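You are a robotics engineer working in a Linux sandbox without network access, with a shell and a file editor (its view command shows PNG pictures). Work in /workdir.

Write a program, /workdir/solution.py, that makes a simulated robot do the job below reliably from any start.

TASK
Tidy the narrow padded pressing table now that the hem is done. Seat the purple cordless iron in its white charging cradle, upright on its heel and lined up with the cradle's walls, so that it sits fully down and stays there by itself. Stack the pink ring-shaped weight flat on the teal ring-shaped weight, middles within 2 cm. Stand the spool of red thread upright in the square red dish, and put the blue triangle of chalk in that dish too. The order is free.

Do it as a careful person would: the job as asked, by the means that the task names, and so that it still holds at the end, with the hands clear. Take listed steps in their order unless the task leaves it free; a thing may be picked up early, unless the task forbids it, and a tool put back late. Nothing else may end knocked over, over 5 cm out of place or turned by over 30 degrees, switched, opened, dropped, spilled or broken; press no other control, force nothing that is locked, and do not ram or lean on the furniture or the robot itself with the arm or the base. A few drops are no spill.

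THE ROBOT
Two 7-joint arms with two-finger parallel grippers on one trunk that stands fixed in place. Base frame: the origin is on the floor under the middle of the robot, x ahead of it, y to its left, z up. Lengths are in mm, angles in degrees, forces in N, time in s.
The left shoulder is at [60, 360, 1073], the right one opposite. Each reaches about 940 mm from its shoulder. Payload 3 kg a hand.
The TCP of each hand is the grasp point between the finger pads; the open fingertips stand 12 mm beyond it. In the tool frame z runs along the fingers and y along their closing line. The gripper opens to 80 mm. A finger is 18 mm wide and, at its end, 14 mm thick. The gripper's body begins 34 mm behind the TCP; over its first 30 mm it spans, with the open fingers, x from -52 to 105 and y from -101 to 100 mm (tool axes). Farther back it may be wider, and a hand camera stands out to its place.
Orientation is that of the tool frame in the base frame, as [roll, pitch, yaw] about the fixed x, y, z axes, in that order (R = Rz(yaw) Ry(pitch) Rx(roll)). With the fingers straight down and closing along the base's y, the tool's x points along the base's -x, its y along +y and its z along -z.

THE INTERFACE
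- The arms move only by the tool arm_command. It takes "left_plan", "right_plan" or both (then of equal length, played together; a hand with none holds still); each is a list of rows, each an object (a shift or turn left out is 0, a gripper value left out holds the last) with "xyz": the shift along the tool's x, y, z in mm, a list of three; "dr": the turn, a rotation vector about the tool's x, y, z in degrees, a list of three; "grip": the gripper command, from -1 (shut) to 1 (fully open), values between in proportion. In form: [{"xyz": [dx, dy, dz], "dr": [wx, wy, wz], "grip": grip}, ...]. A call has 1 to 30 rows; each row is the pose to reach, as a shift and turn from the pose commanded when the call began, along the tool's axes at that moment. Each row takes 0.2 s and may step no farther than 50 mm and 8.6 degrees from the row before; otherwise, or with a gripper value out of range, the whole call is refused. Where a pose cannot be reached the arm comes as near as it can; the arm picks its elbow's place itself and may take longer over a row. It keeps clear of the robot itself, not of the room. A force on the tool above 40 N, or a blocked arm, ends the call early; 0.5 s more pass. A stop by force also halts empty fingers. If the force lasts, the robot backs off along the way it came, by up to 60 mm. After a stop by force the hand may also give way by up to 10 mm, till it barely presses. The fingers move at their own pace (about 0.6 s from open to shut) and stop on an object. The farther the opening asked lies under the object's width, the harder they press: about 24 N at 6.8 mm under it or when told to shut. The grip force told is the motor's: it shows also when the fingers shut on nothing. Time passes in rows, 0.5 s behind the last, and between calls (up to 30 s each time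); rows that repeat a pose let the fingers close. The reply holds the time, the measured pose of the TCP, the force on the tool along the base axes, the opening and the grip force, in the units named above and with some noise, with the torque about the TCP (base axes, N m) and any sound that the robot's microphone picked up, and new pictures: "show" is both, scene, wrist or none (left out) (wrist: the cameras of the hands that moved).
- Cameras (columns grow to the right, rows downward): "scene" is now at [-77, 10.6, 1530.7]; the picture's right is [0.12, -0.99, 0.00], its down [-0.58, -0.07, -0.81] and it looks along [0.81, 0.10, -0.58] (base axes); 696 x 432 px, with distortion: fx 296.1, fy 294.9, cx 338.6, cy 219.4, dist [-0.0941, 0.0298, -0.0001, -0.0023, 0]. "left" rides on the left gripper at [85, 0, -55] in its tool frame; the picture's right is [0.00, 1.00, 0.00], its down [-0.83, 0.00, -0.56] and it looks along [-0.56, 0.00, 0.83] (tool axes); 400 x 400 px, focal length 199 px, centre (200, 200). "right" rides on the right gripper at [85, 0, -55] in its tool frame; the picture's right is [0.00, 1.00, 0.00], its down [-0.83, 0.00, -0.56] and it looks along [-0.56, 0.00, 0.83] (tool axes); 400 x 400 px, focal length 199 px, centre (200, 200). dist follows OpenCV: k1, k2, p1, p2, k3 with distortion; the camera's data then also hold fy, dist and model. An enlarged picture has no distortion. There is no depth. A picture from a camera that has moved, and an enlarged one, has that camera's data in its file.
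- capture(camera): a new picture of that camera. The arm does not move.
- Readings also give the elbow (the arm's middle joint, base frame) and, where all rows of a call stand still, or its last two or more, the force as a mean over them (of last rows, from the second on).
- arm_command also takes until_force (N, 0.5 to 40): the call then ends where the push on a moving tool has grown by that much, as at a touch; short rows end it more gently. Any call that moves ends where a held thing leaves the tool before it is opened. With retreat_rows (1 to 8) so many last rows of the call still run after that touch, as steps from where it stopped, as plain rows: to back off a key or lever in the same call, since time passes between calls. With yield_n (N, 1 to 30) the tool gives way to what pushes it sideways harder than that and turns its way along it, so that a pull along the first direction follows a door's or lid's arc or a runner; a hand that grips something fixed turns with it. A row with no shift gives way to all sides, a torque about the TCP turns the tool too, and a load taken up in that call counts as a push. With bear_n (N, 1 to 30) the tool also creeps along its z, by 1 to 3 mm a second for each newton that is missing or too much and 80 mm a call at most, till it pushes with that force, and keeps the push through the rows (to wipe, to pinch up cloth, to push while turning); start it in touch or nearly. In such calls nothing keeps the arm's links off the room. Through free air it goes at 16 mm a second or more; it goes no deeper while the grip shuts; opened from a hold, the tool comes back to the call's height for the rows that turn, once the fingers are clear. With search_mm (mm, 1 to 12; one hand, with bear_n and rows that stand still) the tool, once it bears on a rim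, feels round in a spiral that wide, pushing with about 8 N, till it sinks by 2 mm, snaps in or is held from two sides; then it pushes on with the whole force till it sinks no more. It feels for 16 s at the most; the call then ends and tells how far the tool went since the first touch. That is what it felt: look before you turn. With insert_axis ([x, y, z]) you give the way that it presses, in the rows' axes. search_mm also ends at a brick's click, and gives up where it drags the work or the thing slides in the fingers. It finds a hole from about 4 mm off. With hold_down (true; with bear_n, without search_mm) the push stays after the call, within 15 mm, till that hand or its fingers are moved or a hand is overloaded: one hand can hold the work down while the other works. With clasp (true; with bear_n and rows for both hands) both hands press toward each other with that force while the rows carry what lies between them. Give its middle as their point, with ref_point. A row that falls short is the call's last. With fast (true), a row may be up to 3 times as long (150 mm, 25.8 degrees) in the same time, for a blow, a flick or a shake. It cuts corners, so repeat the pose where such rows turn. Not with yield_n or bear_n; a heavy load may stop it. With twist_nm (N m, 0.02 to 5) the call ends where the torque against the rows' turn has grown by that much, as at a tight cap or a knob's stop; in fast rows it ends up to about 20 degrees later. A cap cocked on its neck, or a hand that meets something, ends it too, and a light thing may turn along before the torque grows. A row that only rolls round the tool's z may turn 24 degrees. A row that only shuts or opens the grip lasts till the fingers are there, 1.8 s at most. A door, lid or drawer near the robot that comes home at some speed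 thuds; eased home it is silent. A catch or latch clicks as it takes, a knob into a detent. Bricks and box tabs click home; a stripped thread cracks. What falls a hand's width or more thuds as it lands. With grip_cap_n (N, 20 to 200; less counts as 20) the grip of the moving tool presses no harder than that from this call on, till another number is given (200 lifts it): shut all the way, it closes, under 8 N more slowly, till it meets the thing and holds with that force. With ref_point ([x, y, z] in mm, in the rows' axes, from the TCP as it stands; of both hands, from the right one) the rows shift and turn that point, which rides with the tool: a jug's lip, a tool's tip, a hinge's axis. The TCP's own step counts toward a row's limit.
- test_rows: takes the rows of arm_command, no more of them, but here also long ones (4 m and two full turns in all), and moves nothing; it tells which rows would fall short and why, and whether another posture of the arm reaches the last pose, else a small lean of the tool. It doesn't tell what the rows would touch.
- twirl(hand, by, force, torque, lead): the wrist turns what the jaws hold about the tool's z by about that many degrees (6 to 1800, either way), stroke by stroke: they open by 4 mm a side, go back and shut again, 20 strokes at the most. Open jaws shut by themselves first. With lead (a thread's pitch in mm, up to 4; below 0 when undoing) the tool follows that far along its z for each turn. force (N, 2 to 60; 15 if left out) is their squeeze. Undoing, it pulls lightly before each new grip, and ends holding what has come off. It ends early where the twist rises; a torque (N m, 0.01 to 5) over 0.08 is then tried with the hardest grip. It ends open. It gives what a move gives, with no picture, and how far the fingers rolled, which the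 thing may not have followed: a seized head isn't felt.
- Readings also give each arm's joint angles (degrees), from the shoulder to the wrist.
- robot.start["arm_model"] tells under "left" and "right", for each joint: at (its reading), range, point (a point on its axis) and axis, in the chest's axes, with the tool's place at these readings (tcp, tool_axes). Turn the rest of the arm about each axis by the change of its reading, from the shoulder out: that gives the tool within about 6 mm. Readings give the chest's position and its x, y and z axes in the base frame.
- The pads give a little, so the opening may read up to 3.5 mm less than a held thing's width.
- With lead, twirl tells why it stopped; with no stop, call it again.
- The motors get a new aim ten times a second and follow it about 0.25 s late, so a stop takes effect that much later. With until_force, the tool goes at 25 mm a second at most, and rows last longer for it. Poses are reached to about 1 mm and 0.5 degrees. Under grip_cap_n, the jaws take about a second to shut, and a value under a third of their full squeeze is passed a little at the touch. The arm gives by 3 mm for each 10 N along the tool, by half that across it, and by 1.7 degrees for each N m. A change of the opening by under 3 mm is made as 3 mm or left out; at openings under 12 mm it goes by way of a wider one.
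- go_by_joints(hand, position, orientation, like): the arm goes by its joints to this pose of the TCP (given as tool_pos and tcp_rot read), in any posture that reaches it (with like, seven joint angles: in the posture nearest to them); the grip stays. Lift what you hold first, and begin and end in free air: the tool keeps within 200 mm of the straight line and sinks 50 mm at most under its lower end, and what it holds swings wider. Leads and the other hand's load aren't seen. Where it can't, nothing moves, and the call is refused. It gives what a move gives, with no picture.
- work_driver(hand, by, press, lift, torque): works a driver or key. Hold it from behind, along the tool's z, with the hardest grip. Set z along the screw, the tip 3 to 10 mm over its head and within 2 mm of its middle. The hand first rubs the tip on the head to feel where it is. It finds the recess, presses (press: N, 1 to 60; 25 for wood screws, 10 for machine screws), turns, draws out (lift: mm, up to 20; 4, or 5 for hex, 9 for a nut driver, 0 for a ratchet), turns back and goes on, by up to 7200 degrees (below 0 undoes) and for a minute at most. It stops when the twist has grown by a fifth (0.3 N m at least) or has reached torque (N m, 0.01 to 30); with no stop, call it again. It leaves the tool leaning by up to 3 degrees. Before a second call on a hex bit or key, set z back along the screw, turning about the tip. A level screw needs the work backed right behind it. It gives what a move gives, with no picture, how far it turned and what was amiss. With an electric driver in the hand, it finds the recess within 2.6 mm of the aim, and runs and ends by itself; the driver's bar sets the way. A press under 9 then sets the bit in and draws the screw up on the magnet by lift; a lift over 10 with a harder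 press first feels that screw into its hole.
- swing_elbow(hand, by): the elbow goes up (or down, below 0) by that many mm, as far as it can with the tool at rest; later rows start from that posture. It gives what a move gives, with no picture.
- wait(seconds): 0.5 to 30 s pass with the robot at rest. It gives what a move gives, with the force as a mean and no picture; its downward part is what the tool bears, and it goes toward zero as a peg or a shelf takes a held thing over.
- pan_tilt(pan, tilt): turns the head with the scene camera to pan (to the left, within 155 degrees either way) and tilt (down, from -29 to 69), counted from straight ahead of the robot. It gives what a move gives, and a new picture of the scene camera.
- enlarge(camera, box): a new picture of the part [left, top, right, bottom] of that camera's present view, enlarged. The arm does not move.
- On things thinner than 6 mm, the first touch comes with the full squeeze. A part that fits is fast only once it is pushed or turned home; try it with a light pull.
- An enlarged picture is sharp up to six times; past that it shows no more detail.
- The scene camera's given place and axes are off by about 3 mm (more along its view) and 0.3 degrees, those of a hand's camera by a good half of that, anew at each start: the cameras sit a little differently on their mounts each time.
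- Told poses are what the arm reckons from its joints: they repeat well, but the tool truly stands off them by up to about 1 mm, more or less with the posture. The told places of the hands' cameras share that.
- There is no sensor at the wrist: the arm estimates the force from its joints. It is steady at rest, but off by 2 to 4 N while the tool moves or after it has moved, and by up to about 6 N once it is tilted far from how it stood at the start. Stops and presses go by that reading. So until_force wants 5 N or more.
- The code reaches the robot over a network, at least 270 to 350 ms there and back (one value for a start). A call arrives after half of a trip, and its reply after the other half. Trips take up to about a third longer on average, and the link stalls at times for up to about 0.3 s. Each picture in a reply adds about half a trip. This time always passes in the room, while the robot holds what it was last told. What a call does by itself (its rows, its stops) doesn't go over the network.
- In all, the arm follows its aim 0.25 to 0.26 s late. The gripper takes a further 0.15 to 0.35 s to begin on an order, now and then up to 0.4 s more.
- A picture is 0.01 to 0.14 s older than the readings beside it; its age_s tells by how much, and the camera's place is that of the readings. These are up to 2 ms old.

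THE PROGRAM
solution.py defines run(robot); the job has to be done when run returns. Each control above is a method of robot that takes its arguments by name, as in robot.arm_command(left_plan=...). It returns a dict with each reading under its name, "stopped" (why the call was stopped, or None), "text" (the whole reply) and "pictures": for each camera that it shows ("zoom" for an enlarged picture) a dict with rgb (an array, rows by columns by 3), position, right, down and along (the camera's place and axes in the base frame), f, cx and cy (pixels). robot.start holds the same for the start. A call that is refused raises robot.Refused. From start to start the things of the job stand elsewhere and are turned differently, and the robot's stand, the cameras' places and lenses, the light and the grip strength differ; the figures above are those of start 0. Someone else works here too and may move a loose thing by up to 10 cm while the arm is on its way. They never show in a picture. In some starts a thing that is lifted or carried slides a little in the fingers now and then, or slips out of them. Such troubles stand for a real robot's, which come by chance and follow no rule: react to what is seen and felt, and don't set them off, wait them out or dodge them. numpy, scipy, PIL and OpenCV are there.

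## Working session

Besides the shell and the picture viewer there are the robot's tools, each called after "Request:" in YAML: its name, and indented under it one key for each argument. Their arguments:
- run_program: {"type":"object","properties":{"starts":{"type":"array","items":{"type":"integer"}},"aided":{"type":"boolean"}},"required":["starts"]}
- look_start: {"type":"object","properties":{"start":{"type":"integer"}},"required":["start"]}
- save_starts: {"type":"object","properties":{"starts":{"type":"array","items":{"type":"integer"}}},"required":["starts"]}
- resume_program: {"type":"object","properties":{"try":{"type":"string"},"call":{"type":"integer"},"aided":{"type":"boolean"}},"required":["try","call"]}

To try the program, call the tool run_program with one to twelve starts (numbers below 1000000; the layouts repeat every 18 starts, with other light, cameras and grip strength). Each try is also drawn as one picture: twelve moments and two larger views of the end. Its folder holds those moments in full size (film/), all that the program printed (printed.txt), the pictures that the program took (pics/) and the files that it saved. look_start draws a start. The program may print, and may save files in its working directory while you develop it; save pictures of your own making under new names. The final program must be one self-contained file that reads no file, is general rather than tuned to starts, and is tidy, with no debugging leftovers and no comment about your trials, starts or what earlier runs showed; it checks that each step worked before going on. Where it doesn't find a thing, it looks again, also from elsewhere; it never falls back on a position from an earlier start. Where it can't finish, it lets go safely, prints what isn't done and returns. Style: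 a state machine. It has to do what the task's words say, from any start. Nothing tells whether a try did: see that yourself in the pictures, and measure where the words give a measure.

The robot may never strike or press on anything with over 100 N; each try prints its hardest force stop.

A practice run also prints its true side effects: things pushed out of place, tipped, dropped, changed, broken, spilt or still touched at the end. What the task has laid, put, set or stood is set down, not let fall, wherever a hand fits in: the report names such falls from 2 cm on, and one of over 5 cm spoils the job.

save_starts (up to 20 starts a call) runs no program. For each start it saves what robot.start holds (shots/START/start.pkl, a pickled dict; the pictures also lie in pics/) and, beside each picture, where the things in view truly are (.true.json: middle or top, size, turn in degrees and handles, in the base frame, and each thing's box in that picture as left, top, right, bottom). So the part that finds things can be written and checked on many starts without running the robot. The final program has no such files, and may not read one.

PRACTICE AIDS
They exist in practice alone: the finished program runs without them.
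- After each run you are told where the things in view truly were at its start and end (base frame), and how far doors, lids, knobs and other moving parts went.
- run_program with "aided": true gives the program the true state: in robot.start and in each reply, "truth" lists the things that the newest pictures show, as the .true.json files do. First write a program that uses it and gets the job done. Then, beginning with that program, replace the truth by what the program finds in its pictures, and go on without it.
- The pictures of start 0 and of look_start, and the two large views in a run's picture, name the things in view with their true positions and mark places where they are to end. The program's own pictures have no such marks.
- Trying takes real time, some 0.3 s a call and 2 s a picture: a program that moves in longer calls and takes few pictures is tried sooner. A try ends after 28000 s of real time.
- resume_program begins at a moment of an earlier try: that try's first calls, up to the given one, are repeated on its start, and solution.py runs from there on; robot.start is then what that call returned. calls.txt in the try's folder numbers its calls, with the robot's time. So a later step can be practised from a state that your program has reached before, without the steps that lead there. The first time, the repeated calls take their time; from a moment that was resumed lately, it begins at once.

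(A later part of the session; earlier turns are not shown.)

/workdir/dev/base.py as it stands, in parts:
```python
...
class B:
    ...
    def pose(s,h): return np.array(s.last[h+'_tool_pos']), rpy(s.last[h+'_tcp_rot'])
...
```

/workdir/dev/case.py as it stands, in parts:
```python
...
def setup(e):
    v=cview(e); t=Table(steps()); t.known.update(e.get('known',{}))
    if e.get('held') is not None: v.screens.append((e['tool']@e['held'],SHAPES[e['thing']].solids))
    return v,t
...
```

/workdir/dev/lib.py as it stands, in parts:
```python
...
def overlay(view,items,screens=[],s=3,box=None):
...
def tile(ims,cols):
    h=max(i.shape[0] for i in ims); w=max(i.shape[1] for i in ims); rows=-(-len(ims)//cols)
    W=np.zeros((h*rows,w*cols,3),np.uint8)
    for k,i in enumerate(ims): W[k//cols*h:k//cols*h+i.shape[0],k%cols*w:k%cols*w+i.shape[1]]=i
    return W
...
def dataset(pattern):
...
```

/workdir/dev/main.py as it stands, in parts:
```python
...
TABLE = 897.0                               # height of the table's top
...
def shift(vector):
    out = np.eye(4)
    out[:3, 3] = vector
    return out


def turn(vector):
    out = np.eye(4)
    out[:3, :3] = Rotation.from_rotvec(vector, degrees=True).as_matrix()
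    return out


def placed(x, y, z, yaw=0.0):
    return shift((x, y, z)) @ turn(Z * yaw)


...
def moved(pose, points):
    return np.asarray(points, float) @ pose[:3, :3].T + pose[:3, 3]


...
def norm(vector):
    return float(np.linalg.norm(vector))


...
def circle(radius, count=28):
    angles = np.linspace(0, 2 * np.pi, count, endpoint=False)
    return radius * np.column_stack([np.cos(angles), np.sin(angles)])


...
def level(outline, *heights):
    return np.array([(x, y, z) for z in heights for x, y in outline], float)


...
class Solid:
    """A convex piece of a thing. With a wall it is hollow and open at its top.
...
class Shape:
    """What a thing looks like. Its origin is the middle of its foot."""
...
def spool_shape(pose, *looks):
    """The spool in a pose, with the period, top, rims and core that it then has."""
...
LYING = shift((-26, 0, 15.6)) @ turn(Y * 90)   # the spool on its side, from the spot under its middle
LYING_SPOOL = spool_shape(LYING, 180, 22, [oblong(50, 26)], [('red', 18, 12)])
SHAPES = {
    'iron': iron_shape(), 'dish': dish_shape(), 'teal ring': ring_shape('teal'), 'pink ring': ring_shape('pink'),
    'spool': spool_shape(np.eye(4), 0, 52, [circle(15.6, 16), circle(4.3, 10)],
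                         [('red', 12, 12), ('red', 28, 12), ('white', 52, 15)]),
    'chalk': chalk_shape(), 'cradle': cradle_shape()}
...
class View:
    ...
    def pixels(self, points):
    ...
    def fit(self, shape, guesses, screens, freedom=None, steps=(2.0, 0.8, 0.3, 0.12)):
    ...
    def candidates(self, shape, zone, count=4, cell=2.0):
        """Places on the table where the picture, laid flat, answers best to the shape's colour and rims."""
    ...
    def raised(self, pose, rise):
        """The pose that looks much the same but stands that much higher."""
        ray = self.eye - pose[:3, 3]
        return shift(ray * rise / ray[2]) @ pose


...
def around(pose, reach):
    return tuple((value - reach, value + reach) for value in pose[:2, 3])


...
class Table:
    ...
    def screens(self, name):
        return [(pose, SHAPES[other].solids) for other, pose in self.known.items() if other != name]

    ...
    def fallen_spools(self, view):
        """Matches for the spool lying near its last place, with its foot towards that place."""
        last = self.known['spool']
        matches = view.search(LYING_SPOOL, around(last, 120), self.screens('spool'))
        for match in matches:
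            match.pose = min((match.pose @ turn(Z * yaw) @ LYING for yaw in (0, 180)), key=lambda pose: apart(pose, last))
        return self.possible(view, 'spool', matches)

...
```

View /tmp/m.png

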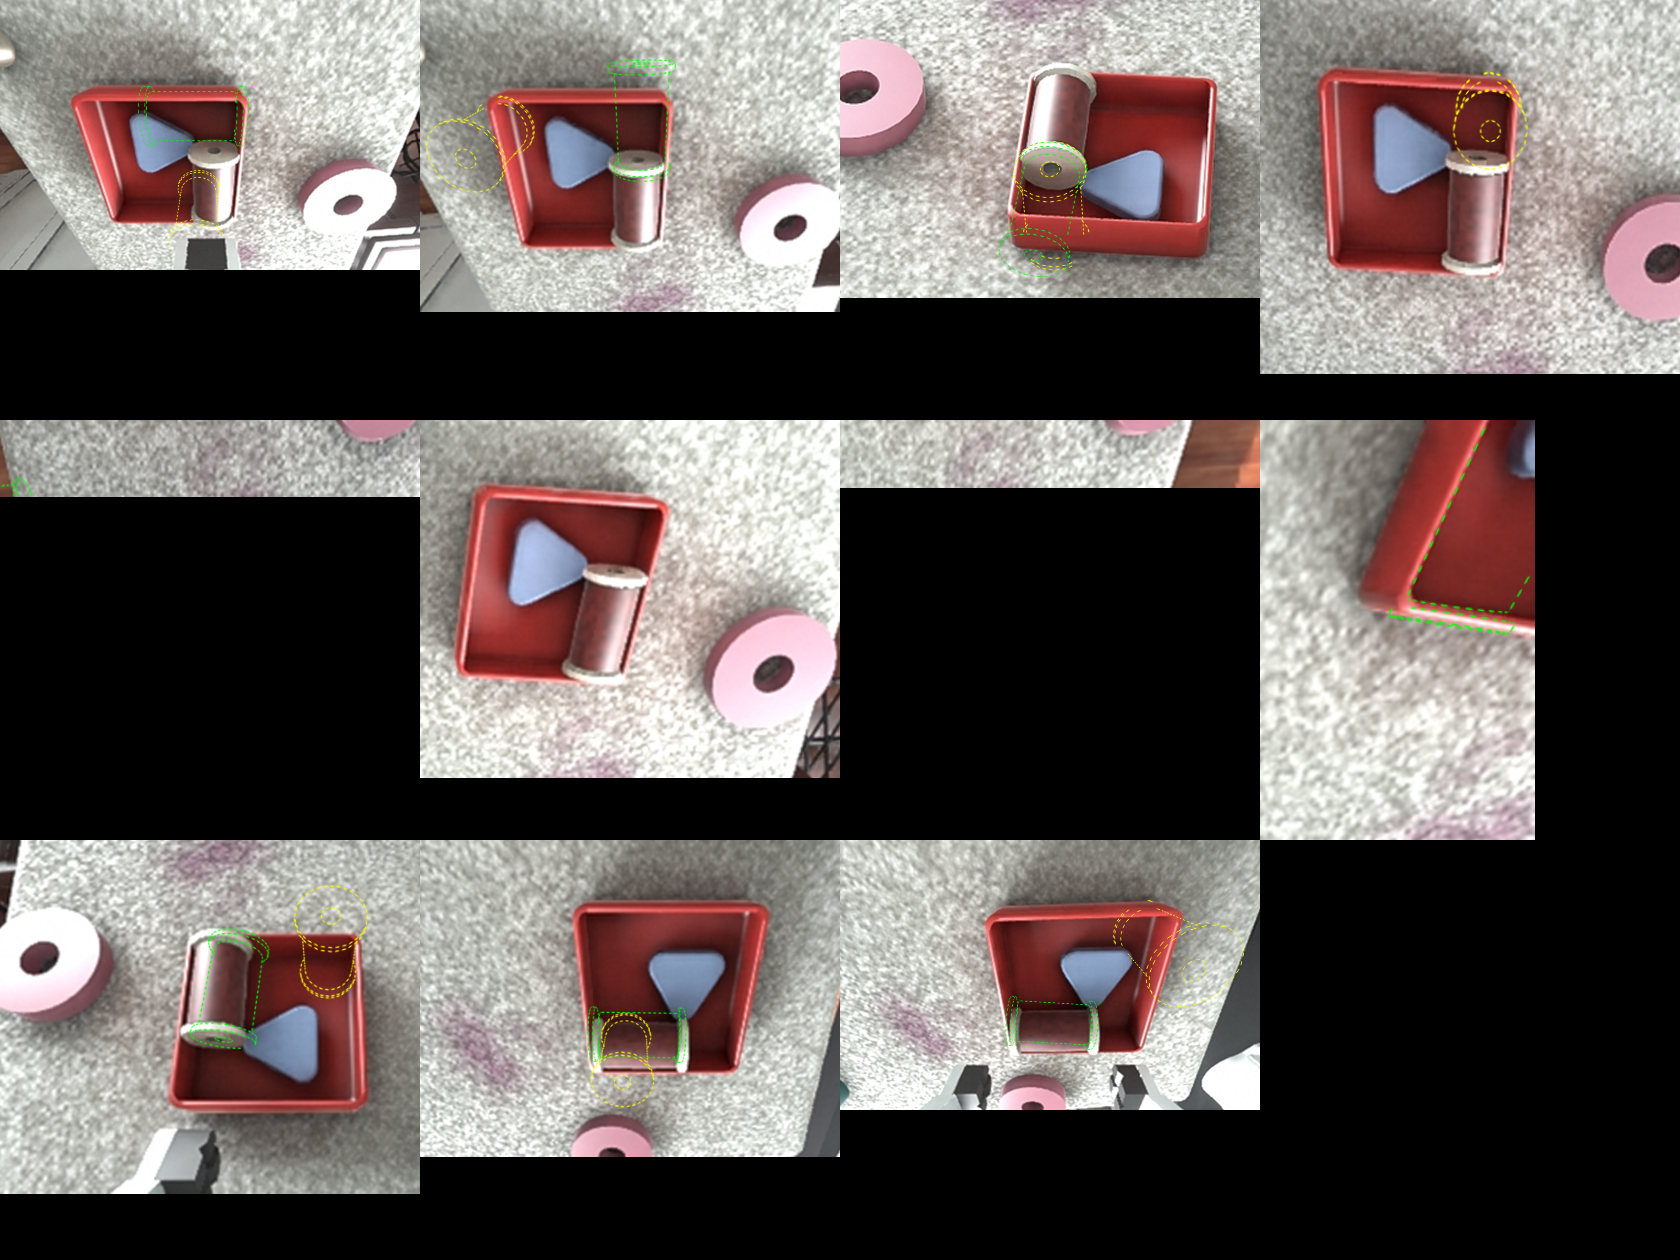

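```bash
cd /workdir; export OMP_NUM_THREADS=1; cat > dev/evallying.py <<'E'
__name__='x'
exec(open('/workdir/dev/case.py').read())
for e in dataset('02[469]*'):
    r=e['raw'].get('spool')
    if not r or r['tilt']<60 or e.get('held') is not None or 'spool' not in e['inview'] or 'spool' not in e.get('known',{}): continue
    v,t=setup(e); c=np.array(r['centre']); scr=t.screens('spool'); S=SHAPES['spool']
    z=c[2]-13
    m=v.fit(LYING_SPOOL,[placed(*c[:2],z,yaw) for yaw in range(0,180,15)],scr)
    if m.visible<.6: continue
    m2=v.fit(LYING_SPOOL,[placed(*c[:2],z-2.6,yaw) for yaw in range(0,180,15)],scr)
    flat=v.raised(m.pose,TABLE-z)[:2,3]
    C=v.candidates(LYING_SPOOL,around(t.known['spool'],120),24); d=[norm(p-flat) for p in C]; rank=next((k for k,x in enumerate(d) if x<10),-1)
    ly=t.fallen_spools(v); bad=[x for x in ly if norm((moved(x.pose,Z*26)-c)[:2])>8]; good=[x for x in ly if norm((moved(x.pose,Z*26)-c)[:2])<=8]
    f=lambda L:'%.2f v%.2f'%max((x.score,x.visible) for x in L) if L else '-'
    print(e['run'],e['call'],e['state'],'z',c[2],'true %.2f v%.2f low %.2f'%(m.score,m.visible,m2.score),(m2.pose[:2,3]-c[:2]).round(),'rank',rank,'%.0f'%min(d),'| good',f(good),'bad',f(bad))
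E
python3 dev/evallying.py
```

```text
024_start52 126 recover z 910.0 true 0.46 v1.00 low 0.45 [ 1. -1.] rank 1 7 | good 0.46 v1.00 bad 0.29 v0.98
024_start52 128 inspect z 910.0 true 0.44 v1.00 low 0.44 [ 1. -1.] rank 2 10 | good 0.44 v1.00 bad 0.29 v0.61
024_start52 130 survey z 910.0 true 0.40 v1.00 low 0.40 [11. -2.] rank 0 5 | good - bad 0.40 v1.00
024_start52 131 survey z 910.0 true 0.53 v1.00 low 0.53 [10. -3.] rank 0 6 | good - bad 0.52 v1.00
024_start52 133 survey z 910.0 true 0.43 v1.00 low 0.43 [10. -3.] rank 0 8 | good - bad 0.43 v1.00
024_start52 135 survey z 910.0 true 0.57 v1.00 low 0.58 [1. 0.] rank 0 4 | good 0.57 v1.00 bad 0.11 v0.94
024_start52 139 survey z 910.0 true 0.44 v1.00 low 0.44 [-1.  0.] rank 0 1 | good 0.49 v1.00 bad 0.05 v0.94
024_start52 142 survey z 910.0 true 0.53 v1.00 low 0.54 [ 0. -1.] rank 0 4 | good 0.53 v1.00 bad 0.11 v0.90
024_start52 146 survey z 910.0 true 0.40 v1.00 low 0.43 [-0. -1.] rank 0 5 | good 0.40 v1.00 bad 0.26 v0.96
024_start53 106 recover z 919.0 true 0.63 v1.00 low 0.55 [-0. -0.] rank -1 15 | good - bad 0.25 v0.92
024_start53 108 inspect z 919.0 true 0.63 v1.00 low 0.60 [0. 0.] rank -1 15 | good 0.40 v0.97 bad 0.32 v0.66
024_start53 110 survey z 919.0 true 0.38 v0.94 low 0.41 [ 6. -3.] rank -1 10 | good - bad 0.38 v0.98
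024_start53 111 survey z 919.0 true 0.45 v0.94 low 0.44 [ 1. -2.] rank 0 10 | good 0.30 v0.87 bad 0.31 v0.89
024_start53 113 survey z 919.0 true 0.37 v0.94 low 0.39 [ 5. -3.] rank 0 9 | good 0.37 v0.93 bad 0.37 v0.84
024_start53 115 survey z 919.0 true 0.31 v1.00 low 0.24 [-2. -1.] rank 1 3 | good 0.16 v0.97 bad 0.15 v0.97
024_start53 119 survey z 919.0 true 0.53 v1.00 low 0.53 [1. 0.] rank -1 10 | good 0.53 v0.99 bad 0.21 v0.98
024_start53 122 survey z 919.0 true 0.41 v0.99 low 0.41 [-2. -6.] rank 1 9 | good 0.44 v0.99 bad 0.21 v0.96
024_start53 126 survey z 919.0 true 0.55 v1.00 low 0.56 [ 2. -0.] rank -1 11 | good 0.56 v0.99 bad 0.21 v0.93
024_start55 88 recover z 918.0 true 0.63 v1.00 low 0.53 [ 0. -0.] rank 1 4 | good 0.51 v0.98 bad 0.34 v0.72
024_start55 90 inspect z 918.0 true 0.58 v1.00 low 0.51 [ 0. -0.] rank 2 4 | good 0.49 v0.99 bad 0.02 v0.90
024_start55 92 survey z 918.0 true 0.40 v0.91 low 0.42 [-6. -2.] rank 0 5 | good 0.42 v0.82 bad 0.29 v1.00
024_start55 93 survey z 918.0 true 0.45 v0.98 low 0.56 [-8. -3.] rank 0 9 | good - bad 0.44 v0.80
024_start55 95 survey z 918.0 true 0.28 v0.94 low 0.39 [-6. -7.] rank 0 8 | good - bad 0.39 v0.81
024_start55 97 survey z 918.0 true 0.52 v1.00 low 0.53 [-2. -2.] rank 2 3 | good 0.56 v0.95 bad 0.29 v1.00
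024_start55 101 survey z 918.0 true 0.46 v0.98 low 0.47 [-3. -3.] rank 2 4 | good 0.49 v0.95 bad 0.34 v1.00
024_start55 104 survey z 918.0 true 0.10 v1.00 low 0.49 [ 0. -1.] rank 2 8 | good 0.53 v0.99 bad 0.20 v1.00
024_start55 108 survey z 918.0 true 0.43 v0.99 low 0.37 [ 4. -3.] rank 1 1 | good 0.43 v0.96 bad 0.13 v0.97
026_start52 194 recover z 910.0 true 0.15 v0.90 low 0.25 [-8.  1.] rank 2 8 | good 0.17 v0.89 bad 0.27 v0.75
026_start52 196 inspect z 910.0 true 0.33 v0.95 low 0.36 [1. 1.] rank 1 9 | good 0.32 v0.95 bad 0.26 v0.59
026_start52 198 survey z 910.0 true 0.31 v1.00 low 0.23 [ 7. -2.] rank -1 12 | good - bad 0.27 v0.99
026_start52 199 survey z 910.0 true 0.39 v0.95 low 0.38 [10. -2.] rank 0 7 | good - bad 0.39 v0.95
026_start52 201 recover z 910.0 true 0.59 v1.00 low 0.58 [-0. -0.] rank 0 5 | good 0.59 v1.00 bad 0.00 v0.87
026_start52 203 recover z 910.0 true 0.58 v1.00 low 0.56 [-0. -0.] rank 0 6 | good 0.58 v1.00 bad 0.32 v0.84
026_start52 205 recover z 910.0 true 0.57 v1.00 low 0.55 [-0. -0.] rank 0 4 | good 0.56 v1.00 bad 0.20 v0.97
026_start52 207 inspect z 910.0 true 0.57 v1.00 low 0.56 [-0.  0.] rank 0 5 | good 0.57 v1.00 bad 0.02 v0.85
026_start52 209 survey z 910.0 true 0.27 v0.92 low 0.26 [ 7. -2.] rank 16 4 | good 0.28 v0.92 bad 0.27 v0.99
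026_start52 210 survey z 910.0 true 0.37 v0.94 low 0.37 [10. -2.] rank 14 7 | good - bad 0.37 v0.94
026_start52 213 recover z 910.0 true 0.55 v1.00 low 0.55 [0. 0.] rank 0 2 | good 0.55 v1.00 bad 0.34 v0.93
026_start52 215 inspect z 910.0 true 0.55 v1.00 low 0.55 [0. 0.] rank 0 2 | good 0.55 v1.00 bad 0.28 v0.92
026_start52 217 survey z 910.0 true 0.27 v0.92 low 0.29 [ 7. -3.] rank 15 4 | good 0.28 v0.92 bad 0.27 v0.99
026_start52 218 survey z 910.0 true 0.40 v0.94 low 0.40 [10. -2.] rank 14 6 | good - bad 0.39 v0.94
026_start52 221 approach z 910.0 true 0.58 v1.00 low 0.58 [0. 0.] rank 0 1 | good 0.57 v1.00 bad 0.20 v0.93
026_start52 224 reach z 910.0 true 0.56 v1.00 low 0.62 [0. 1.] rank 0 4 | good 0.56 v1.00 bad 0.24 v0.98
026_start52 226 reach z 910.0 true 0.42 v1.00 low 0.52 [0. 0.] rank 0 1 | good 0.42 v1.00 bad 0.26 v0.58
026_start53 84 recover z 920.0 true 0.53 v1.00 low 0.48 [ 3. -3.] rank 0 8 | good 0.48 v0.96 bad 0.20 v0.96
026_start53 86 inspect z 920.0 true 0.54 v1.00 low 0.50 [ 2. -1.] rank 0 3 | good 0.48 v0.98 bad 0.30 v0.64
026_start53 88 survey z 920.0 true 0.41 v0.99 low 0.43 [ 1. -7.] rank 0 9 | good 0.38 v0.99 bad 0.32 v0.84
026_start53 91 approach z 920.0 true 0.51 v1.00 low 0.49 [-1.  0.] rank 2 4 | good 0.50 v0.97 bad 0.23 v1.00
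026_start53 94 reach z 920.0 true 0.45 v1.00 low 0.45 [-1.  0.] rank 1 4 | good 0.42 v0.98 bad 0.31 v0.98
026_start53 96 reach z 920.0 true 0.41 v0.94 low 0.41 [-4.  0.] rank 1 8 | good 0.37 v1.00 bad 0.29 v0.99
026_start53 110 inspect z 910.0 true 0.61 v1.00 low 0.65 [ 0. -1.] rank 0 3 | good 0.61 v1.00 bad 0.27 v1.00
026_start53 112 survey z 910.0 true 0.50 v1.00 low 0.50 [ 7. -4.] rank 0 2 | good 0.50 v1.00 bad 0.31 v1.00
026_start53 114 approach z 910.0 true 0.49 v1.00 low 0.50 [ 0. -0.] rank 0 4 | good 0.53 v1.00 bad 0.24 v1.00
026_start53 117 reach z 910.0 true 0.45 v1.00 low 0.56 [ 0. -0.] rank 0 3 | good 0.46 v1.00 bad 0.21 v1.00
026_start53 119 reach z 910.0 true 0.41 v1.00 low 0.51 [-0. -1.] rank 0 0 | good 0.42 v1.00 bad -
026_start53 131 inspect z 910.0 true 0.50 v1.00 low 0.53 [0. 0.] rank 0 3 | good 0.51 v1.00 bad 0.28 v1.00
026_start53 133 survey z 910.0 true 0.47 v1.00 low 0.47 [ 8. -3.] rank 1 8 | good 0.47 v1.00 bad 0.30 v1.00
026_start53 135 approach z 910.0 true 0.51 v1.00 low 0.56 [-0.  0.] rank 1 2 | good 0.52 v1.00 bad 0.35 v0.58
026_start53 137 approach z 910.0 true 0.53 v1.00 low 0.54 [0. 0.] rank 0 3 | good 0.53 v1.00 bad 0.25 v1.00
026_start53 139 approach z 910.0 true 0.55 v1.00 low 0.56 [-0.  0.] rank 1 1 | good 0.55 v1.00 bad 0.42 v0.48
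026_start53 141 approach z 910.0 true 0.51 v1.00 low 0.53 [0. 0.] rank 0 3 | good 0.51 v1.00 bad 0.24 v1.00
026_start53 143 approach z 910.0 true 0.52 v1.00 low 0.56 [-0.  0.] rank 1 2 | good 0.53 v1.00 bad 0.35 v0.61
026_start53 145 approach z 910.0 true 0.51 v1.00 low 0.52 [0. 0.] rank 0 3 | good 0.51 v1.00 bad 0.29 v1.00
026_start53 147 approach z 910.0 true 0.54 v1.00 low 0.58 [-0.  0.] rank 1 2 | good 0.54 v1.00 bad 0.34 v0.62
026_start53 149 approach z 910.0 true 0.49 v1.00 low 0.51 [0. 0.] rank 0 5 | good 0.49 v1.00 bad 0.27 v1.00
026_start53 151 approach z 910.0 true 0.54 v1.00 low 0.57 [-0.  0.] rank 1 2 | good 0.53 v1.00 bad 0.34 v0.63
026_start53 153 approach z 910.0 true 0.45 v1.00 low 0.49 [0. 0.] rank 0 3 | good 0.46 v1.00 bad 0.25 v1.00
026_start53 155 approach z 910.0 true 0.54 v1.00 low 0.57 [-0.  0.] rank 1 1 | good 0.55 v1.00 bad 0.41 v0.48
026_start53 157 approach z 910.0 true 0.50 v1.00 low 0.52 [-0.  0.] rank 0 5 | good 0.50 v1.00 bad 0.30 v1.00
026_start53 159 approach z 910.0 true 0.52 v1.00 low 0.56 [-1.  0.] rank 1 2 | good 0.52 v1.00 bad 0.35 v0.59
026_start53 160 recover z 910.0 true 0.53 v1.00 low 0.56 [-1.  0.] rank 1 5 | good 0.53 v1.00 bad 0.43 v0.43
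026_start53 162 inspect z 910.0 true 0.53 v1.00 low 0.55 [-0.  0.] rank 0 5 | good 0.53 v1.00 bad 0.14 v0.70
026_start53 164 survey z 910.0 true 0.47 v1.00 low 0.47 [ 8. -3.] rank 1 8 | good 0.47 v1.00 bad 0.31 v1.00
026_start53 166 approach z 910.0 true 0.46 v1.00 low 0.47 [-1. -1.] rank 0 5 | good 0.46 v1.00 bad 0.27 v1.00
026_start53 169 reach z 910.0 true 0.48 v1.00 low 0.54 [0. 0.] rank 0 4 | good 0.48 v1.00 bad 0.00 v0.64
026_start53 171 reach z 910.0 true 0.43 v1.00 low 0.51 [0. 0.] rank 0 1 | good 0.43 v1.00 bad -
026_start53 179 recover z 910.0 true 0.45 v0.66 low 0.59 [ 1. -1.] rank -1 12 | good 0.43 v0.71 bad 0.20 v0.56
026_start53 181 inspect z 910.0 true 0.63 v1.00 low 0.65 [1. 0.] rank 0 3 | good 0.64 v1.00 bad 0.08 v0.81
026_start53 183 survey z 910.0 true 0.44 v1.00 low 0.44 [ 9. -3.] rank 1 8 | good 0.44 v1.00 bad 0.28 v1.00
026_start53 186 approach z 910.0 true 0.47 v1.00 low 0.49 [ 2. -1.] rank 0 3 | good 0.47 v1.00 bad 0.30 v1.00
026_start53 189 reach z 910.0 true 0.52 v1.00 low 0.55 [ 2. -1.] rank 0 2 | good 0.53 v1.00 bad 0.34 v0.59
026_start53 191 reach z 910.0 true 0.42 v1.00 low 0.48 [ 2. -1.] rank 0 2 | good 0.41 v1.00 bad -
026_start53 203 inspect z 910.0 true 0.55 v1.00 low 0.57 [2. 1.] rank 0 8 | good 0.55 v1.00 bad 0.25 v1.00
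026_start53 205 survey z 910.0 true 0.38 v1.00 low 0.39 [ 9. -5.] rank 0 8 | good 0.34 v1.00 bad 0.32 v0.84
026_start53 206 survey z 910.0 true 0.58 v1.00 low 0.58 [ 8. -3.] rank 0 7 | good 0.59 v1.00 bad 0.41 v0.82
026_start53 208 approach z 910.0 true 0.57 v1.00 low 0.57 [ 1. -0.] rank 0 6 | good 0.57 v1.00 bad 0.30 v0.80
026_start53 211 reach z 910.0 true 0.58 v1.00 low 0.62 [ 1. -0.] rank 0 3 | good 0.58 v1.00 bad 0.28 v0.98
026_start53 213 reach z 910.0 true 0.40 v1.00 low 0.52 [ 1. -0.] rank 1 3 | good 0.40 v1.00 bad 0.27 v0.72
026_start55 90 recover z 916.0 true 0.57 v1.00 low 0.48 [ 2. -4.] rank 0 4 | good 0.58 v1.00 bad 0.33 v0.72
026_start55 92 inspect z 916.0 true 0.48 v0.97 low 0.45 [ 3. -4.] rank 0 3 | good 0.59 v1.00 bad 0.32 v0.76
026_start55 94 survey z 916.0 true 0.44 v0.89 low 0.45 [-3. -6.] rank 2 6 | good - bad 0.39 v0.87
026_start55 97 approach z 916.0 true 0.42 v0.97 low 0.48 [ 0. -6.] rank 0 4 | good 0.46 v0.97 bad 0.23 v0.97
026_start55 100 reach z 916.0 true 0.48 v0.98 low 0.47 [-0.  1.] rank 3 3 | good 0.47 v0.97 bad 0.29 v0.95
026_start55 102 reach z 916.0 true 0.39 v0.88 low 0.47 [ 0. -0.] rank 3 5 | good 0.46 v1.00 bad 0.32 v0.97
026_start55 105 approach z 916.0 true 0.44 v0.97 low 0.43 [-1. -6.] rank 0 3 | good 0.47 v0.98 bad 0.18 v0.78
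026_start55 108 reach z 916.0 true 0.45 v1.00 low 0.43 [-1. -5.] rank 3 2 | good 0.46 v0.98 bad 0.32 v0.96
026_start55 110 reach z 916.0 true 0.40 v1.00 low 0.47 [ 0. -0.] rank 3 1 | good 0.46 v0.98 bad 0.30 v0.67
026_start55 113 approach z 916.0 true 0.43 v0.98 low 0.41 [-2. -4.] rank 0 6 | good 0.46 v0.98 bad 0.19 v0.88
026_start55 116 reach z 916.0 true 0.44 v1.00 low 0.45 [ 0. -2.] rank 3 1 | good 0.44 v0.97 bad 0.29 v0.93
026_start55 118 reach z 916.0 true 0.38 v1.00 low 0.46 [-0. -0.] rank 3 2 | good 0.45 v0.98 bad 0.29 v0.41
026_start55 121 approach z 916.0 true 0.43 v0.96 low 0.49 [-1. -6.] rank 0 1 | good 0.45 v0.96 bad 0.22 v0.99
026_start55 124 reach z 916.0 true 0.46 v0.97 low 0.42 [-0. -5.] rank 0 4 | good 0.46 v0.97 bad 0.28 v0.54
026_start55 126 reach z 916.0 true 0.41 v1.00 low 0.49 [ 0. -0.] rank 2 1 | good 0.50 v0.97 bad 0.36 v0.98
026_start55 140 inspect z 910.0 true 0.47 v1.00 low 0.47 [-2. -2.] rank 0 4 | good 0.47 v1.00 bad 0.19 v1.00
026_start55 142 survey z 910.0 true 0.48 v1.00 low 0.48 [-8. -5.] rank 0 2 | good - bad 0.48 v1.00
026_start55 144 approach z 910.0 true 0.50 v1.00 low 0.51 [-0. -0.] rank 0 5 | good 0.50 v1.00 bad 0.30 v0.61
026_start55 147 reach z 910.0 true 0.56 v1.00 low 0.61 [-1. -1.] rank 0 1 | good 0.46 v1.00 bad -
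026_start55 149 reach z 910.0 true 0.43 v1.00 low 0.51 [-1. -1.] rank 0 0 | good 0.43 v1.00 bad -
026_start61 88 recover z 921.0 true 0.38 v1.00 low 0.39 [2. 0.] rank 2 5 | good 0.42 v0.96 bad 0.33 v0.66
026_start61 90 inspect z 921.0 true 0.38 v0.97 low 0.41 [-5. -2.] rank 1 2 | good 0.45 v0.98 bad 0.26 v0.90
026_start61 92 survey z 921.0 true 0.41 v1.00 low 0.41 [-7.  2.] rank 6 8 | good - bad 0.28 v1.00
026_start61 95 approach z 921.0 true 0.40 v1.00 low 0.41 [-2. -2.] rank 1 2 | good 0.36 v0.98 bad 0.26 v0.90
026_start61 98 reach z 921.0 true 0.41 v1.00 low 0.38 [-2. -4.] rank 1 3 | good 0.44 v0.97 bad 0.24 v0.87
026_start61 101 approach z 921.0 true 0.40 v0.97 low 0.45 [-3. -4.] rank 2 2 | good 0.36 v0.98 bad 0.31 v0.77
026_start61 104 reach z 921.0 true 0.42 v1.00 low 0.40 [-2. -4.] rank 1 3 | good 0.44 v0.96 bad 0.21 v0.89
026_start61 107 approach z 921.0 true 0.43 v1.00 low 0.43 [-3. -5.] rank 1 4 | good 0.45 v0.98 bad 0.33 v0.52
026_start61 110 reach z 921.0 true 0.42 v1.00 low 0.40 [ 1. -3.] rank 1 3 | good 0.44 v0.96 bad 0.22 v0.89
026_start61 113 approach z 921.0 true 0.43 v0.97 low 0.43 [-3. -1.] rank 3 1 | good 0.45 v0.98 bad 0.34 v0.49
026_start61 116 reach z 921.0 true 0.41 v1.00 low 0.39 [-2. -3.] rank 1 4 | good 0.42 v0.96 bad 0.24 v0.87
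026_start61 118 reach z 921.0 true 0.40 v0.99 low 0.41 [ 3. -0.] rank 1 7 | good 0.34 v0.85 bad 0.18 v0.85
026_start61 132 inspect z 910.0 true 0.49 v1.00 low 0.50 [ 0. -1.] rank 0 4 | good 0.59 v1.00 bad 0.23 v0.98
026_start61 134 survey z 910.0 true 0.51 v1.00 low 0.51 [-2.  3.] rank 0 3 | good 0.51 v1.00 bad 0.26 v1.00
026_start61 136 approach z 910.0 true 0.57 v1.00 low 0.57 [-0.  1.] rank 0 7 | good 0.57 v1.00 bad 0.33 v0.78
026_start61 139 reach z 910.0 true 0.61 v1.00 low 0.65 [-0.  1.] rank 0 5 | good 0.61 v1.00 bad 0.23 v0.94
026_start61 141 reach z 910.0 true 0.43 v1.00 low 0.49 [0. 1.] rank 0 4 | good 0.43 v1.00 bad 0.25 v0.98
026_start62 82 recover z 910.0 true 0.47 v0.95 low 0.47 [1. 0.] rank 15 4 | good 0.47 v0.95 bad 0.04 v0.98
026_start62 84 inspect z 910.0 true 0.45 v1.00 low 0.44 [1. 1.] rank -1 10 | good 0.46 v1.00 bad 0.19 v0.84
026_start62 86 survey z 910.0 true 0.32 v1.00 low 0.33 [ 5. -8.] rank 0 7 | good - bad 0.33 v1.00
026_start62 87 survey z 910.0 true 0.52 v1.00 low 0.52 [ 5. -0.] rank 0 9 | good 0.52 v1.00 bad 0.19 v0.91
026_start62 90 approach z 910.0 true 0.58 v1.00 low 0.60 [1. 1.] rank 0 5 | good 0.58 v1.00 bad 0.20 v0.89
026_start62 93 reach z 910.0 true 0.61 v1.00 low 0.67 [1. 0.] rank 0 4 | good 0.61 v1.00 bad 0.00 v0.92
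026_start62 95 reach z 910.0 true 0.43 v1.00 low 0.52 [1. 0.] rank 0 4 | good 0.43 v1.00 bad 0.32 v0.60
029_start203 85 recover z 917.0 true 0.56 v1.00 low 0.56 [0. 0.] rank -1 11 | good - bad 0.31 v1.00
029_start203 87 inspect z 917.0 true 0.54 v1.00 low 0.56 [-0.  0.] rank -1 11 | good - bad 0.29 v0.99
029_start203 89 survey z 917.0 true 0.50 v0.96 low 0.50 [7. 1.] rank -1 11 | good - bad 0.21 v0.97
029_start203 90 survey z 917.0 true 0.59 v0.94 low 0.56 [7. 2.] rank -1 12 | good - bad 0.26 v0.97
029_start203 92 survey z 917.0 true 0.44 v0.98 low 0.44 [7. 1.] rank 6 10 | good - bad 0.22 v0.95
029_start203 94 survey z 917.0 true 0.57 v0.98 low 0.58 [-0.  1.] rank 20 5 | good - bad 0.26 v1.00
029_start203 98 survey z 917.0 true 0.45 v1.00 low 0.46 [-1.  0.] rank 18 6 | good - bad 0.34 v1.00
029_start203 101 survey z 917.0 true 0.52 v1.00 low 0.51 [0. 1.] rank 6 10 | good - bad 0.24 v1.00
029_start203 110 approach z 917.0 true 0.56 v1.00 low 0.55 [-1. -1.] rank 3 10 | good 0.40 v0.97 bad 0.27 v0.65
029_start203 112 approach z 917.0 true 0.41 v0.96 low 0.37 [-1. -5.] rank 10 6 | good 0.36 v0.98 bad 0.31 v0.94
029_start203 115 reach z 917.0 true 0.36 v0.98 low 0.42 [-0. -7.] rank 9 9 | good 0.38 v0.97 bad 0.38 v0.99
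029_start203 117 reach z 917.0 true 0.35 v0.96 low 0.38 [ 1. -6.] rank 0 6 | good 0.38 v0.92 bad 0.34 v0.43
029_start203 185 inspect z 914.0 true 0.39 v1.00 low 0.39 [ 0. -5.] rank 6 3 | good 0.38 v1.00 bad 0.28 v0.99
029_start203 187 survey z 914.0 true 0.49 v0.88 low 0.49 [7. 1.] rank -1 11 | good - bad 0.27 v0.95
029_start203 190 approach z 914.0 true 0.39 v0.95 low 0.37 [-1. -5.] rank 2 2 | good 0.39 v1.00 bad 0.30 v0.97
029_start203 193 reach z 914.0 true 0.38 v0.97 low 0.38 [-2. -4.] rank 3 2 | good 0.38 v0.97 bad 0.31 v0.95
029_start203 195 reach z 914.0 true 0.44 v0.88 low 0.38 [ 1. -5.] rank 1 4 | good - bad 0.37 v0.85
029_start203 198 approach z 914.0 true 0.39 v0.97 low 0.39 [-2. -6.] rank 6 5 | good 0.39 v0.98 bad 0.30 v0.99
029_start203 201 reach z 914.0 true 0.40 v1.00 low 0.37 [-1. -5.] rank 3 7 | good 0.37 v0.97 bad 0.31 v0.99
029_start203 203 reach z 914.0 true 0.38 v0.94 low 0.39 [ 0. -2.] rank 1 1 | good 0.36 v0.92 bad 0.27 v0.96
029_start203 221 inspect z 910.0 true 0.50 v1.00 low 0.50 [ 1. -0.] rank 0 3 | good 0.50 v1.00 bad 0.27 v0.51
029_start203 223 survey z 910.0 true 0.45 v1.00 low 0.45 [7. 1.] rank 0 7 | good 0.45 v1.00 bad 0.21 v1.00
029_start203 225 approach z 910.0 true 0.54 v1.00 low 0.53 [-0.  1.] rank 0 6 | good 0.55 v1.00 bad 0.23 v1.00
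029_start203 228 reach z 910.0 true 0.59 v1.00 low 0.60 [-0.  1.] rank 0 1 | good 0.58 v1.00 bad 0.24 v1.00
029_start203 230 reach z 910.0 true 0.41 v1.00 low 0.51 [-0.  1.] rank 0 3 | good 0.41 v1.00 bad 0.25 v0.79
029_start204 86 recover z 910.0 true 0.56 v0.98 low 0.57 [2. 1.] rank 0 3 | good 0.56 v0.99 bad 0.38 v0.49
029_start204 88 inspect z 910.0 true 0.58 v1.00 low 0.60 [2. 1.] rank 0 6 | good 0.59 v1.00 bad 0.00 v0.96
029_start204 90 survey z 910.0 true 0.56 v1.00 low 0.57 [ 2. -0.] rank 0 2 | good 0.56 v1.00 bad 0.11 v0.95
029_start204 93 approach z 910.0 true 0.45 v1.00 low 0.46 [3. 1.] rank 0 3 | good 0.45 v1.00 bad 0.11 v0.74
029_start204 96 reach z 910.0 true 0.47 v1.00 low 0.48 [2. 1.] rank 0 6 | good 0.47 v1.00 bad 0.35 v0.66
029_start204 98 reach z 910.0 true 0.44 v1.00 low 0.45 [-1.  0.] rank 0 2 | good 0.44 v1.00 bad 0.36 v0.54
029_start204 116 inspect z 910.0 true 0.53 v1.00 low 0.53 [2. 2.] rank 0 8 | good 0.53 v1.00 bad 0.15 v1.00
029_start204 118 survey z 910.0 true 0.43 v1.00 low 0.44 [ 4. -3.] rank 0 6 | good 0.44 v1.00 bad -
029_start204 121 approach z 910.0 true 0.53 v1.00 low 0.47 [-5. -4.] rank 0 8 | good 0.53 v1.00 bad 0.17 v1.00
029_start204 124 reach z 910.0 true 0.53 v1.00 low 0.54 [1. 2.] rank 0 7 | good 0.43 v1.00 bad 0.39 v0.70
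029_start204 126 reach z 910.0 true 0.43 v1.00 low 0.46 [-2.  0.] rank 0 4 | good 0.42 v1.00 bad 0.22 v0.58
029_start204 138 inspect z 910.0 true 0.47 v1.00 low 0.44 [-6. -1.] rank 0 5 | good 0.45 v1.00 bad 0.25 v0.85
029_start204 140 survey z 910.0 true 0.52 v1.00 low 0.52 [-6. -2.] rank 0 3 | good - bad 0.52 v1.00
029_start204 142 approach z 910.0 true 0.55 v1.00 low 0.56 [1. 0.] rank 0 3 | good 0.55 v1.00 bad 0.30 v0.77
029_start204 145 reach z 910.0 true 0.58 v1.00 low 0.61 [1. 0.] rank 0 3 | good 0.58 v1.00 bad 0.33 v0.75
029_start204 147 reach z 910.0 true 0.47 v1.00 low 0.50 [1. 0.] rank 0 3 | good 0.45 v1.00 bad 0.20 v1.00
```

```bash
cd /workdir; export OMP_NUM_THREADS=1; cat > dev/lying2.py <<'E'
__name__='x'
exec(open('/workdir/dev/case.py').read())
ims=[]
for run,call in [('029_start203',87),('029_start203',112),('029_start203',115),('029_start203',228),('026_start62',93),('029_start204',96),('029_start204',124),('026_start55',100)]:
    e=[e for e in dataset(run) if e['call']==call][0]
    v,t=setup(e); c=np.array(e['raw']['spool']['centre']); scr=t.screens('spool')
    m=v.fit(LYING_SPOOL,[placed(*c[:2],c[2]-LYING[2,3],yaw) for yaw in range(0,180,5)],scr,steps=(.7,.3,.12))
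    px=v.pixels(moved(m.pose,LYING_SPOOL.points)); cc=(px.min(0)+px.max(0))/2; r=(px.max(0)-px.min(0)).max()*.5+10; box=np.r_[cc-r,cc+r].clip(0)
    s=max(1,int(round(200/r))); print(run,call,m.score)
    for items in ([],[(LYING_SPOOL,m.pose,(0,255,0))]):
        im=overlay(v,items,scr,s,box); ims.append(cv2.resize(im,None,fx=380/max(im.shape),fy=380/max(im.shape)))
cv2.imwrite('/tmp/m.png',tile(ims,4))
E
python3 dev/lying2.py
```

```text
029_start203 87 0.5648292181116629
029_start203 112 0.46731562100046886
029_start203 115 0.4331140000826115
029_start203 228 0.5992198583378325
026_start62 93 0.6699851425782157
029_start204 96 0.47934733372734784
029_start204 124 0.5443143202407494
026_start55 100 0.4698295017474877
```

View /tmp/m.png

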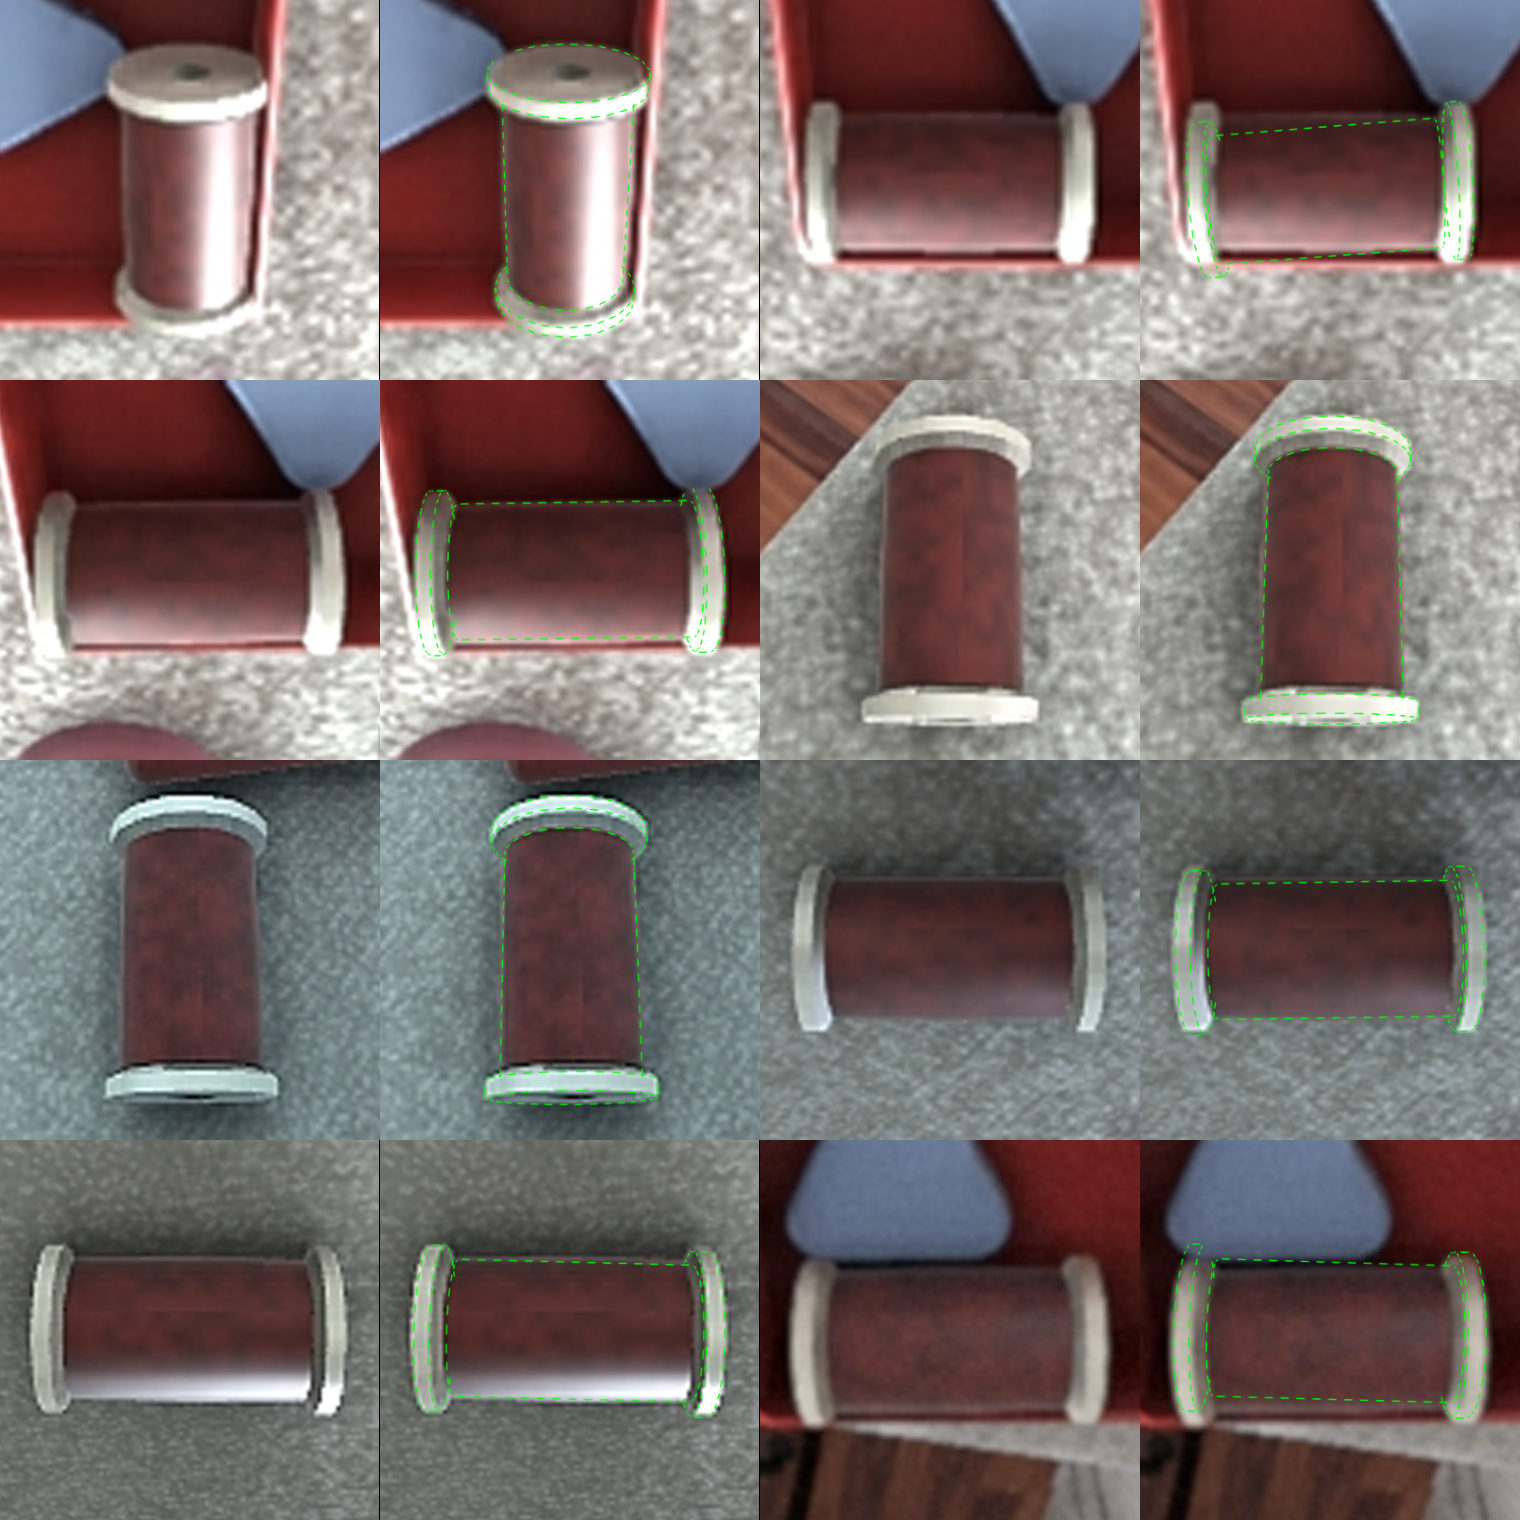

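```bash
cd /workdir; grep -E "^(19[0-9]|20[0-9]) " runs/029_start203/forces.txt | cut -c1-150; grep -hE " grip .* 51\.[0-9] " runs/02[69]*/forces.txt | cut -c1-150;  grep -E "^(8[3-9]|9[0-9]|1[0-6][0-9]) " runs/029_start204/forces.txt | grep -E "grip|release" | cut -c1-150
```

```text
191 reach arm_command [419.3, 46.3, 1034.2] [-179.3, 0.3, -99.5] [2.5, 1.2, -0.3] [0.07, 0.25, -0.13] 60.1 0.0 None
192 reach arm_command [421.0, 46.2, 974.4] [-179.9, 0.3, -99.5] [1.3, 0.8, 0.3] [-0.14, 0.03, -0.13] 60.1 0.0 None
194 reach arm_command [421.1, 44.8, 934.2] [-179.8, 0.3, -100.5] [1.9, -1.6, 2.2] [0.11, 0.11, -0.24] 60.1 0.1 stopped in row 11 (left hand): the forc
196 reach arm_command [419.8, 44.3, 1034.5] [-179.7, 0.1, -100.5] [2.6, 0.0, 0.1] [-0.1, 0.02, -0.29] 60.1 0.0 None
197 approach arm_command [421.1, 43.9, 1033.7] [-179.8, 0.2, -101.0] [1.7, 0.3, 1.5] [-0.01, 0.15, -0.24] 60.1 0.1 None
199 reach arm_command [423.1, 45.4, 1034.0] [-179.8, 0.1, -99.0] [0.1, -0.5, 0.0] [-0.04, -0.11, -0.12] 60.1 0.0 None
200 reach arm_command [424.6, 46.1, 974.4] [-179.8, 0.1, -99.0] [1.3, 1.1, 1.7] [-0.18, 0.04, -0.15] 60.1 0.2 None
202 reach arm_command [421.8, 43.7, 934.6] [-179.5, 0.6, -100.3] [1.7, 1.7, 1.1] [-0.17, 0.17, -0.17] 60.1 0.2 None
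204 grip arm_command [421.9, 43.7, 934.7] [-179.5, 0.6, -100.3] [2.0, 2.3, 1.4] [-0.22, 0.16, -0.19] 51.0 37.6 None
206 carry arm_command [422.0, 43.5, 969.2] [-179.5, 0.6, -100.3] [1.6, 2.3, 0.8] [-0.21, 0.12, -0.21] 51.0 37.7 None
208 carry arm_command [422.1, 43.6, 979.3] [-179.5, 0.6, -100.3] [0.0, -0.8, 1.4] [0.04, -0.08, -0.29] 51.0 38.1 None
120 grip arm_command [544.3, -61.8, 923.3] [179.9, -0.1, 139.8] [0.4, -0.3, 0.3] [0.1, 0.09, 0.09] 51.9 33.1 None
172 grip arm_command [542.7, -60.3, 923.4] [-179.8, 0.1, 129.4] [0.0, 0.8, 2.2] [-0.05, 0.07, 0.1] 51.6 32.5 None
192 grip arm_command [571.8, -58.1, 923.1] [179.7, -0.3, 131.0] [-1.8, -0.3, 1.4] [0.0, -0.34, -0.09] 51.6 32.9 None
127 grip arm_command [402.7, -56.5, 935.3] [-179.8, -0.1, 106.2] [-0.5, -0.3, 1.6] [-0.04, 0.0, 0.07] 51.5 24.1 None
204 grip arm_command [421.9, 43.7, 934.7] [-179.5, 0.6, -100.3] [2.0, 2.3, 1.4] [-0.22, 0.16, -0.19] 51.0 37.6 None
99 grip arm_command [374.6, -13.8, 921.8] [180.0, -0.1, 174.6] [-1.5, 0.6, -1.1] [-0.12, -0.06, 0.14] 51.8 34.5 None
127 grip arm_command [552.8, -24.5, 922.3] [180.0, 0.0, -140.5] [-0.2, 1.3, 1.2] [-0.2, 0.05, 0.08] 51.8 34.5 None
99 grip arm_command [374.6, -13.8, 921.8] [180.0, -0.1, 174.6] [-1.5, 0.6, -1.1] [-0.12, -0.06, 0.14] 51.8 34.5 None
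114 release arm_command [553.8, -24.0, 922.2] [-179.8, -2.9, -140.3] [0.0, -0.4, -1.1] [0.15, 0.08, 0.14] 59.8 0.1 None
127 grip arm_command [552.8, -24.5, 922.3] [180.0, 0.0, -140.5] [-0.2, 1.3, 1.2] [-0.2, 0.05, 0.08] 51.8 34.5 None
136 release arm_command [471.9, 39.0, 922.7] [-179.7, 2.3, -170.4] [-0.7, 0.0, 1.4] [-0.04, -0.04, 0.19] 59.8 0.2 None
148 grip arm_command [476.5, 26.3, 914.5] [-180.0, -51.9, 100.1] [-1.2, 1.6, 2.4] [-0.6, -0.06, -0.03] 30.2 35.5 None
161 release arm_command [262.4, 19.3, 940.7] [-179.2, 53.3, 128.7] [-1.9, -2.7, 2.4] [0.39, 0.05, 0.7] 54.7 0.1 None
```

```bash
cd /workdir; export OMP_NUM_THREADS=1; cat > dev/tunely.py <<'E'
__name__='x'
exec(open('/workdir/dev/case.py').read())
D=[]
for e in dataset('02[469]*'):
    r=e['raw'].get('spool')
    if not r or r['tilt']<60 or e.get('held') is not None or 'spool' not in e['inview'] or 'spool' not in e.get('known',{}): continue
    if e['run']=='026_start53' and 137<e['call']<162: continue
    D.append(e)
D=[(e,)+setup(e) for e in D[::3]]
L=shift((-26,0,13))@turn(Y*90)
def mk(f,t,smooth,joined=False,r=12.8):
    S=[Solid(moved(L,level(circle(15.6,16),a,b)),smooth=smooth) for a,b in((0,f),(52-f,52))]+[Solid(moved(L,level(circle(r,24),t,52-t)),smooth=True)]
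    return Shape(S,180,22)
for name,S in [('old',Shape(spool_shape(L,180,22,[],[]).solids,180,22))]+[(a,mk(*a)) for a in[(3,3,False),(3,4,False),(3,3,True),(3,4,True),(2.5,3.5,True),(2.5,4.3,True),(3.7,3.7,True),(3,4,True,0,13.2)]]:
    R=[]
    for e,v,t in D:
        c=np.array(e['raw']['spool']['centre']); m=v.fit(S,[placed(*c[:2],c[2]-13,yaw) for yaw in range(0,180,15)],t.screens('spool'))
        if m.visible>.6: R.append((m.score,norm(m.pose[:2,3]-c[:2]),e['hand']))
    R=np.array(R); h=R[:,2]>0; print(name,len(R),'hand %.3f min %.2f err %.1f >4: %d | head %.3f'%(R[h,0].mean(),R[h,0].min(),R[h,1].mean(),(R[h,1]>4).sum(),R[~h,0].mean()))
E
python3 dev/tunely.py
```

```text
old 58 hand 0.546 min 0.42 err 2.1 >4: 9 | head 0.504
(3, 3, False) 58 hand 0.541 min 0.42 err 1.9 >4: 7 | head 0.498
(3, 4, False) 58 hand 0.554 min 0.42 err 1.7 >4: 6 | head 0.502
(3, 3, True) 58 hand 0.557 min 0.43 err 2.0 >4: 6 | head 0.495
(3, 4, True) 58 hand 0.571 min 0.43 err 1.8 >4: 6 | head 0.511
(2.5, 3.5, True) 58 hand 0.551 min 0.43 err 2.1 >4: 8 | head 0.508
(2.5, 4.3, True) 58 hand 0.586 min 0.44 err 2.0 >4: 7 | head 0.509
(3.7, 3.7, True) 58 hand 0.556 min 0.41 err 1.9 >4: 6 | head 0.494
(3, 4, True, 0, 13.2) 58 hand 0.583 min 0.44 err 1.7 >4: 5 | head 0.510
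```

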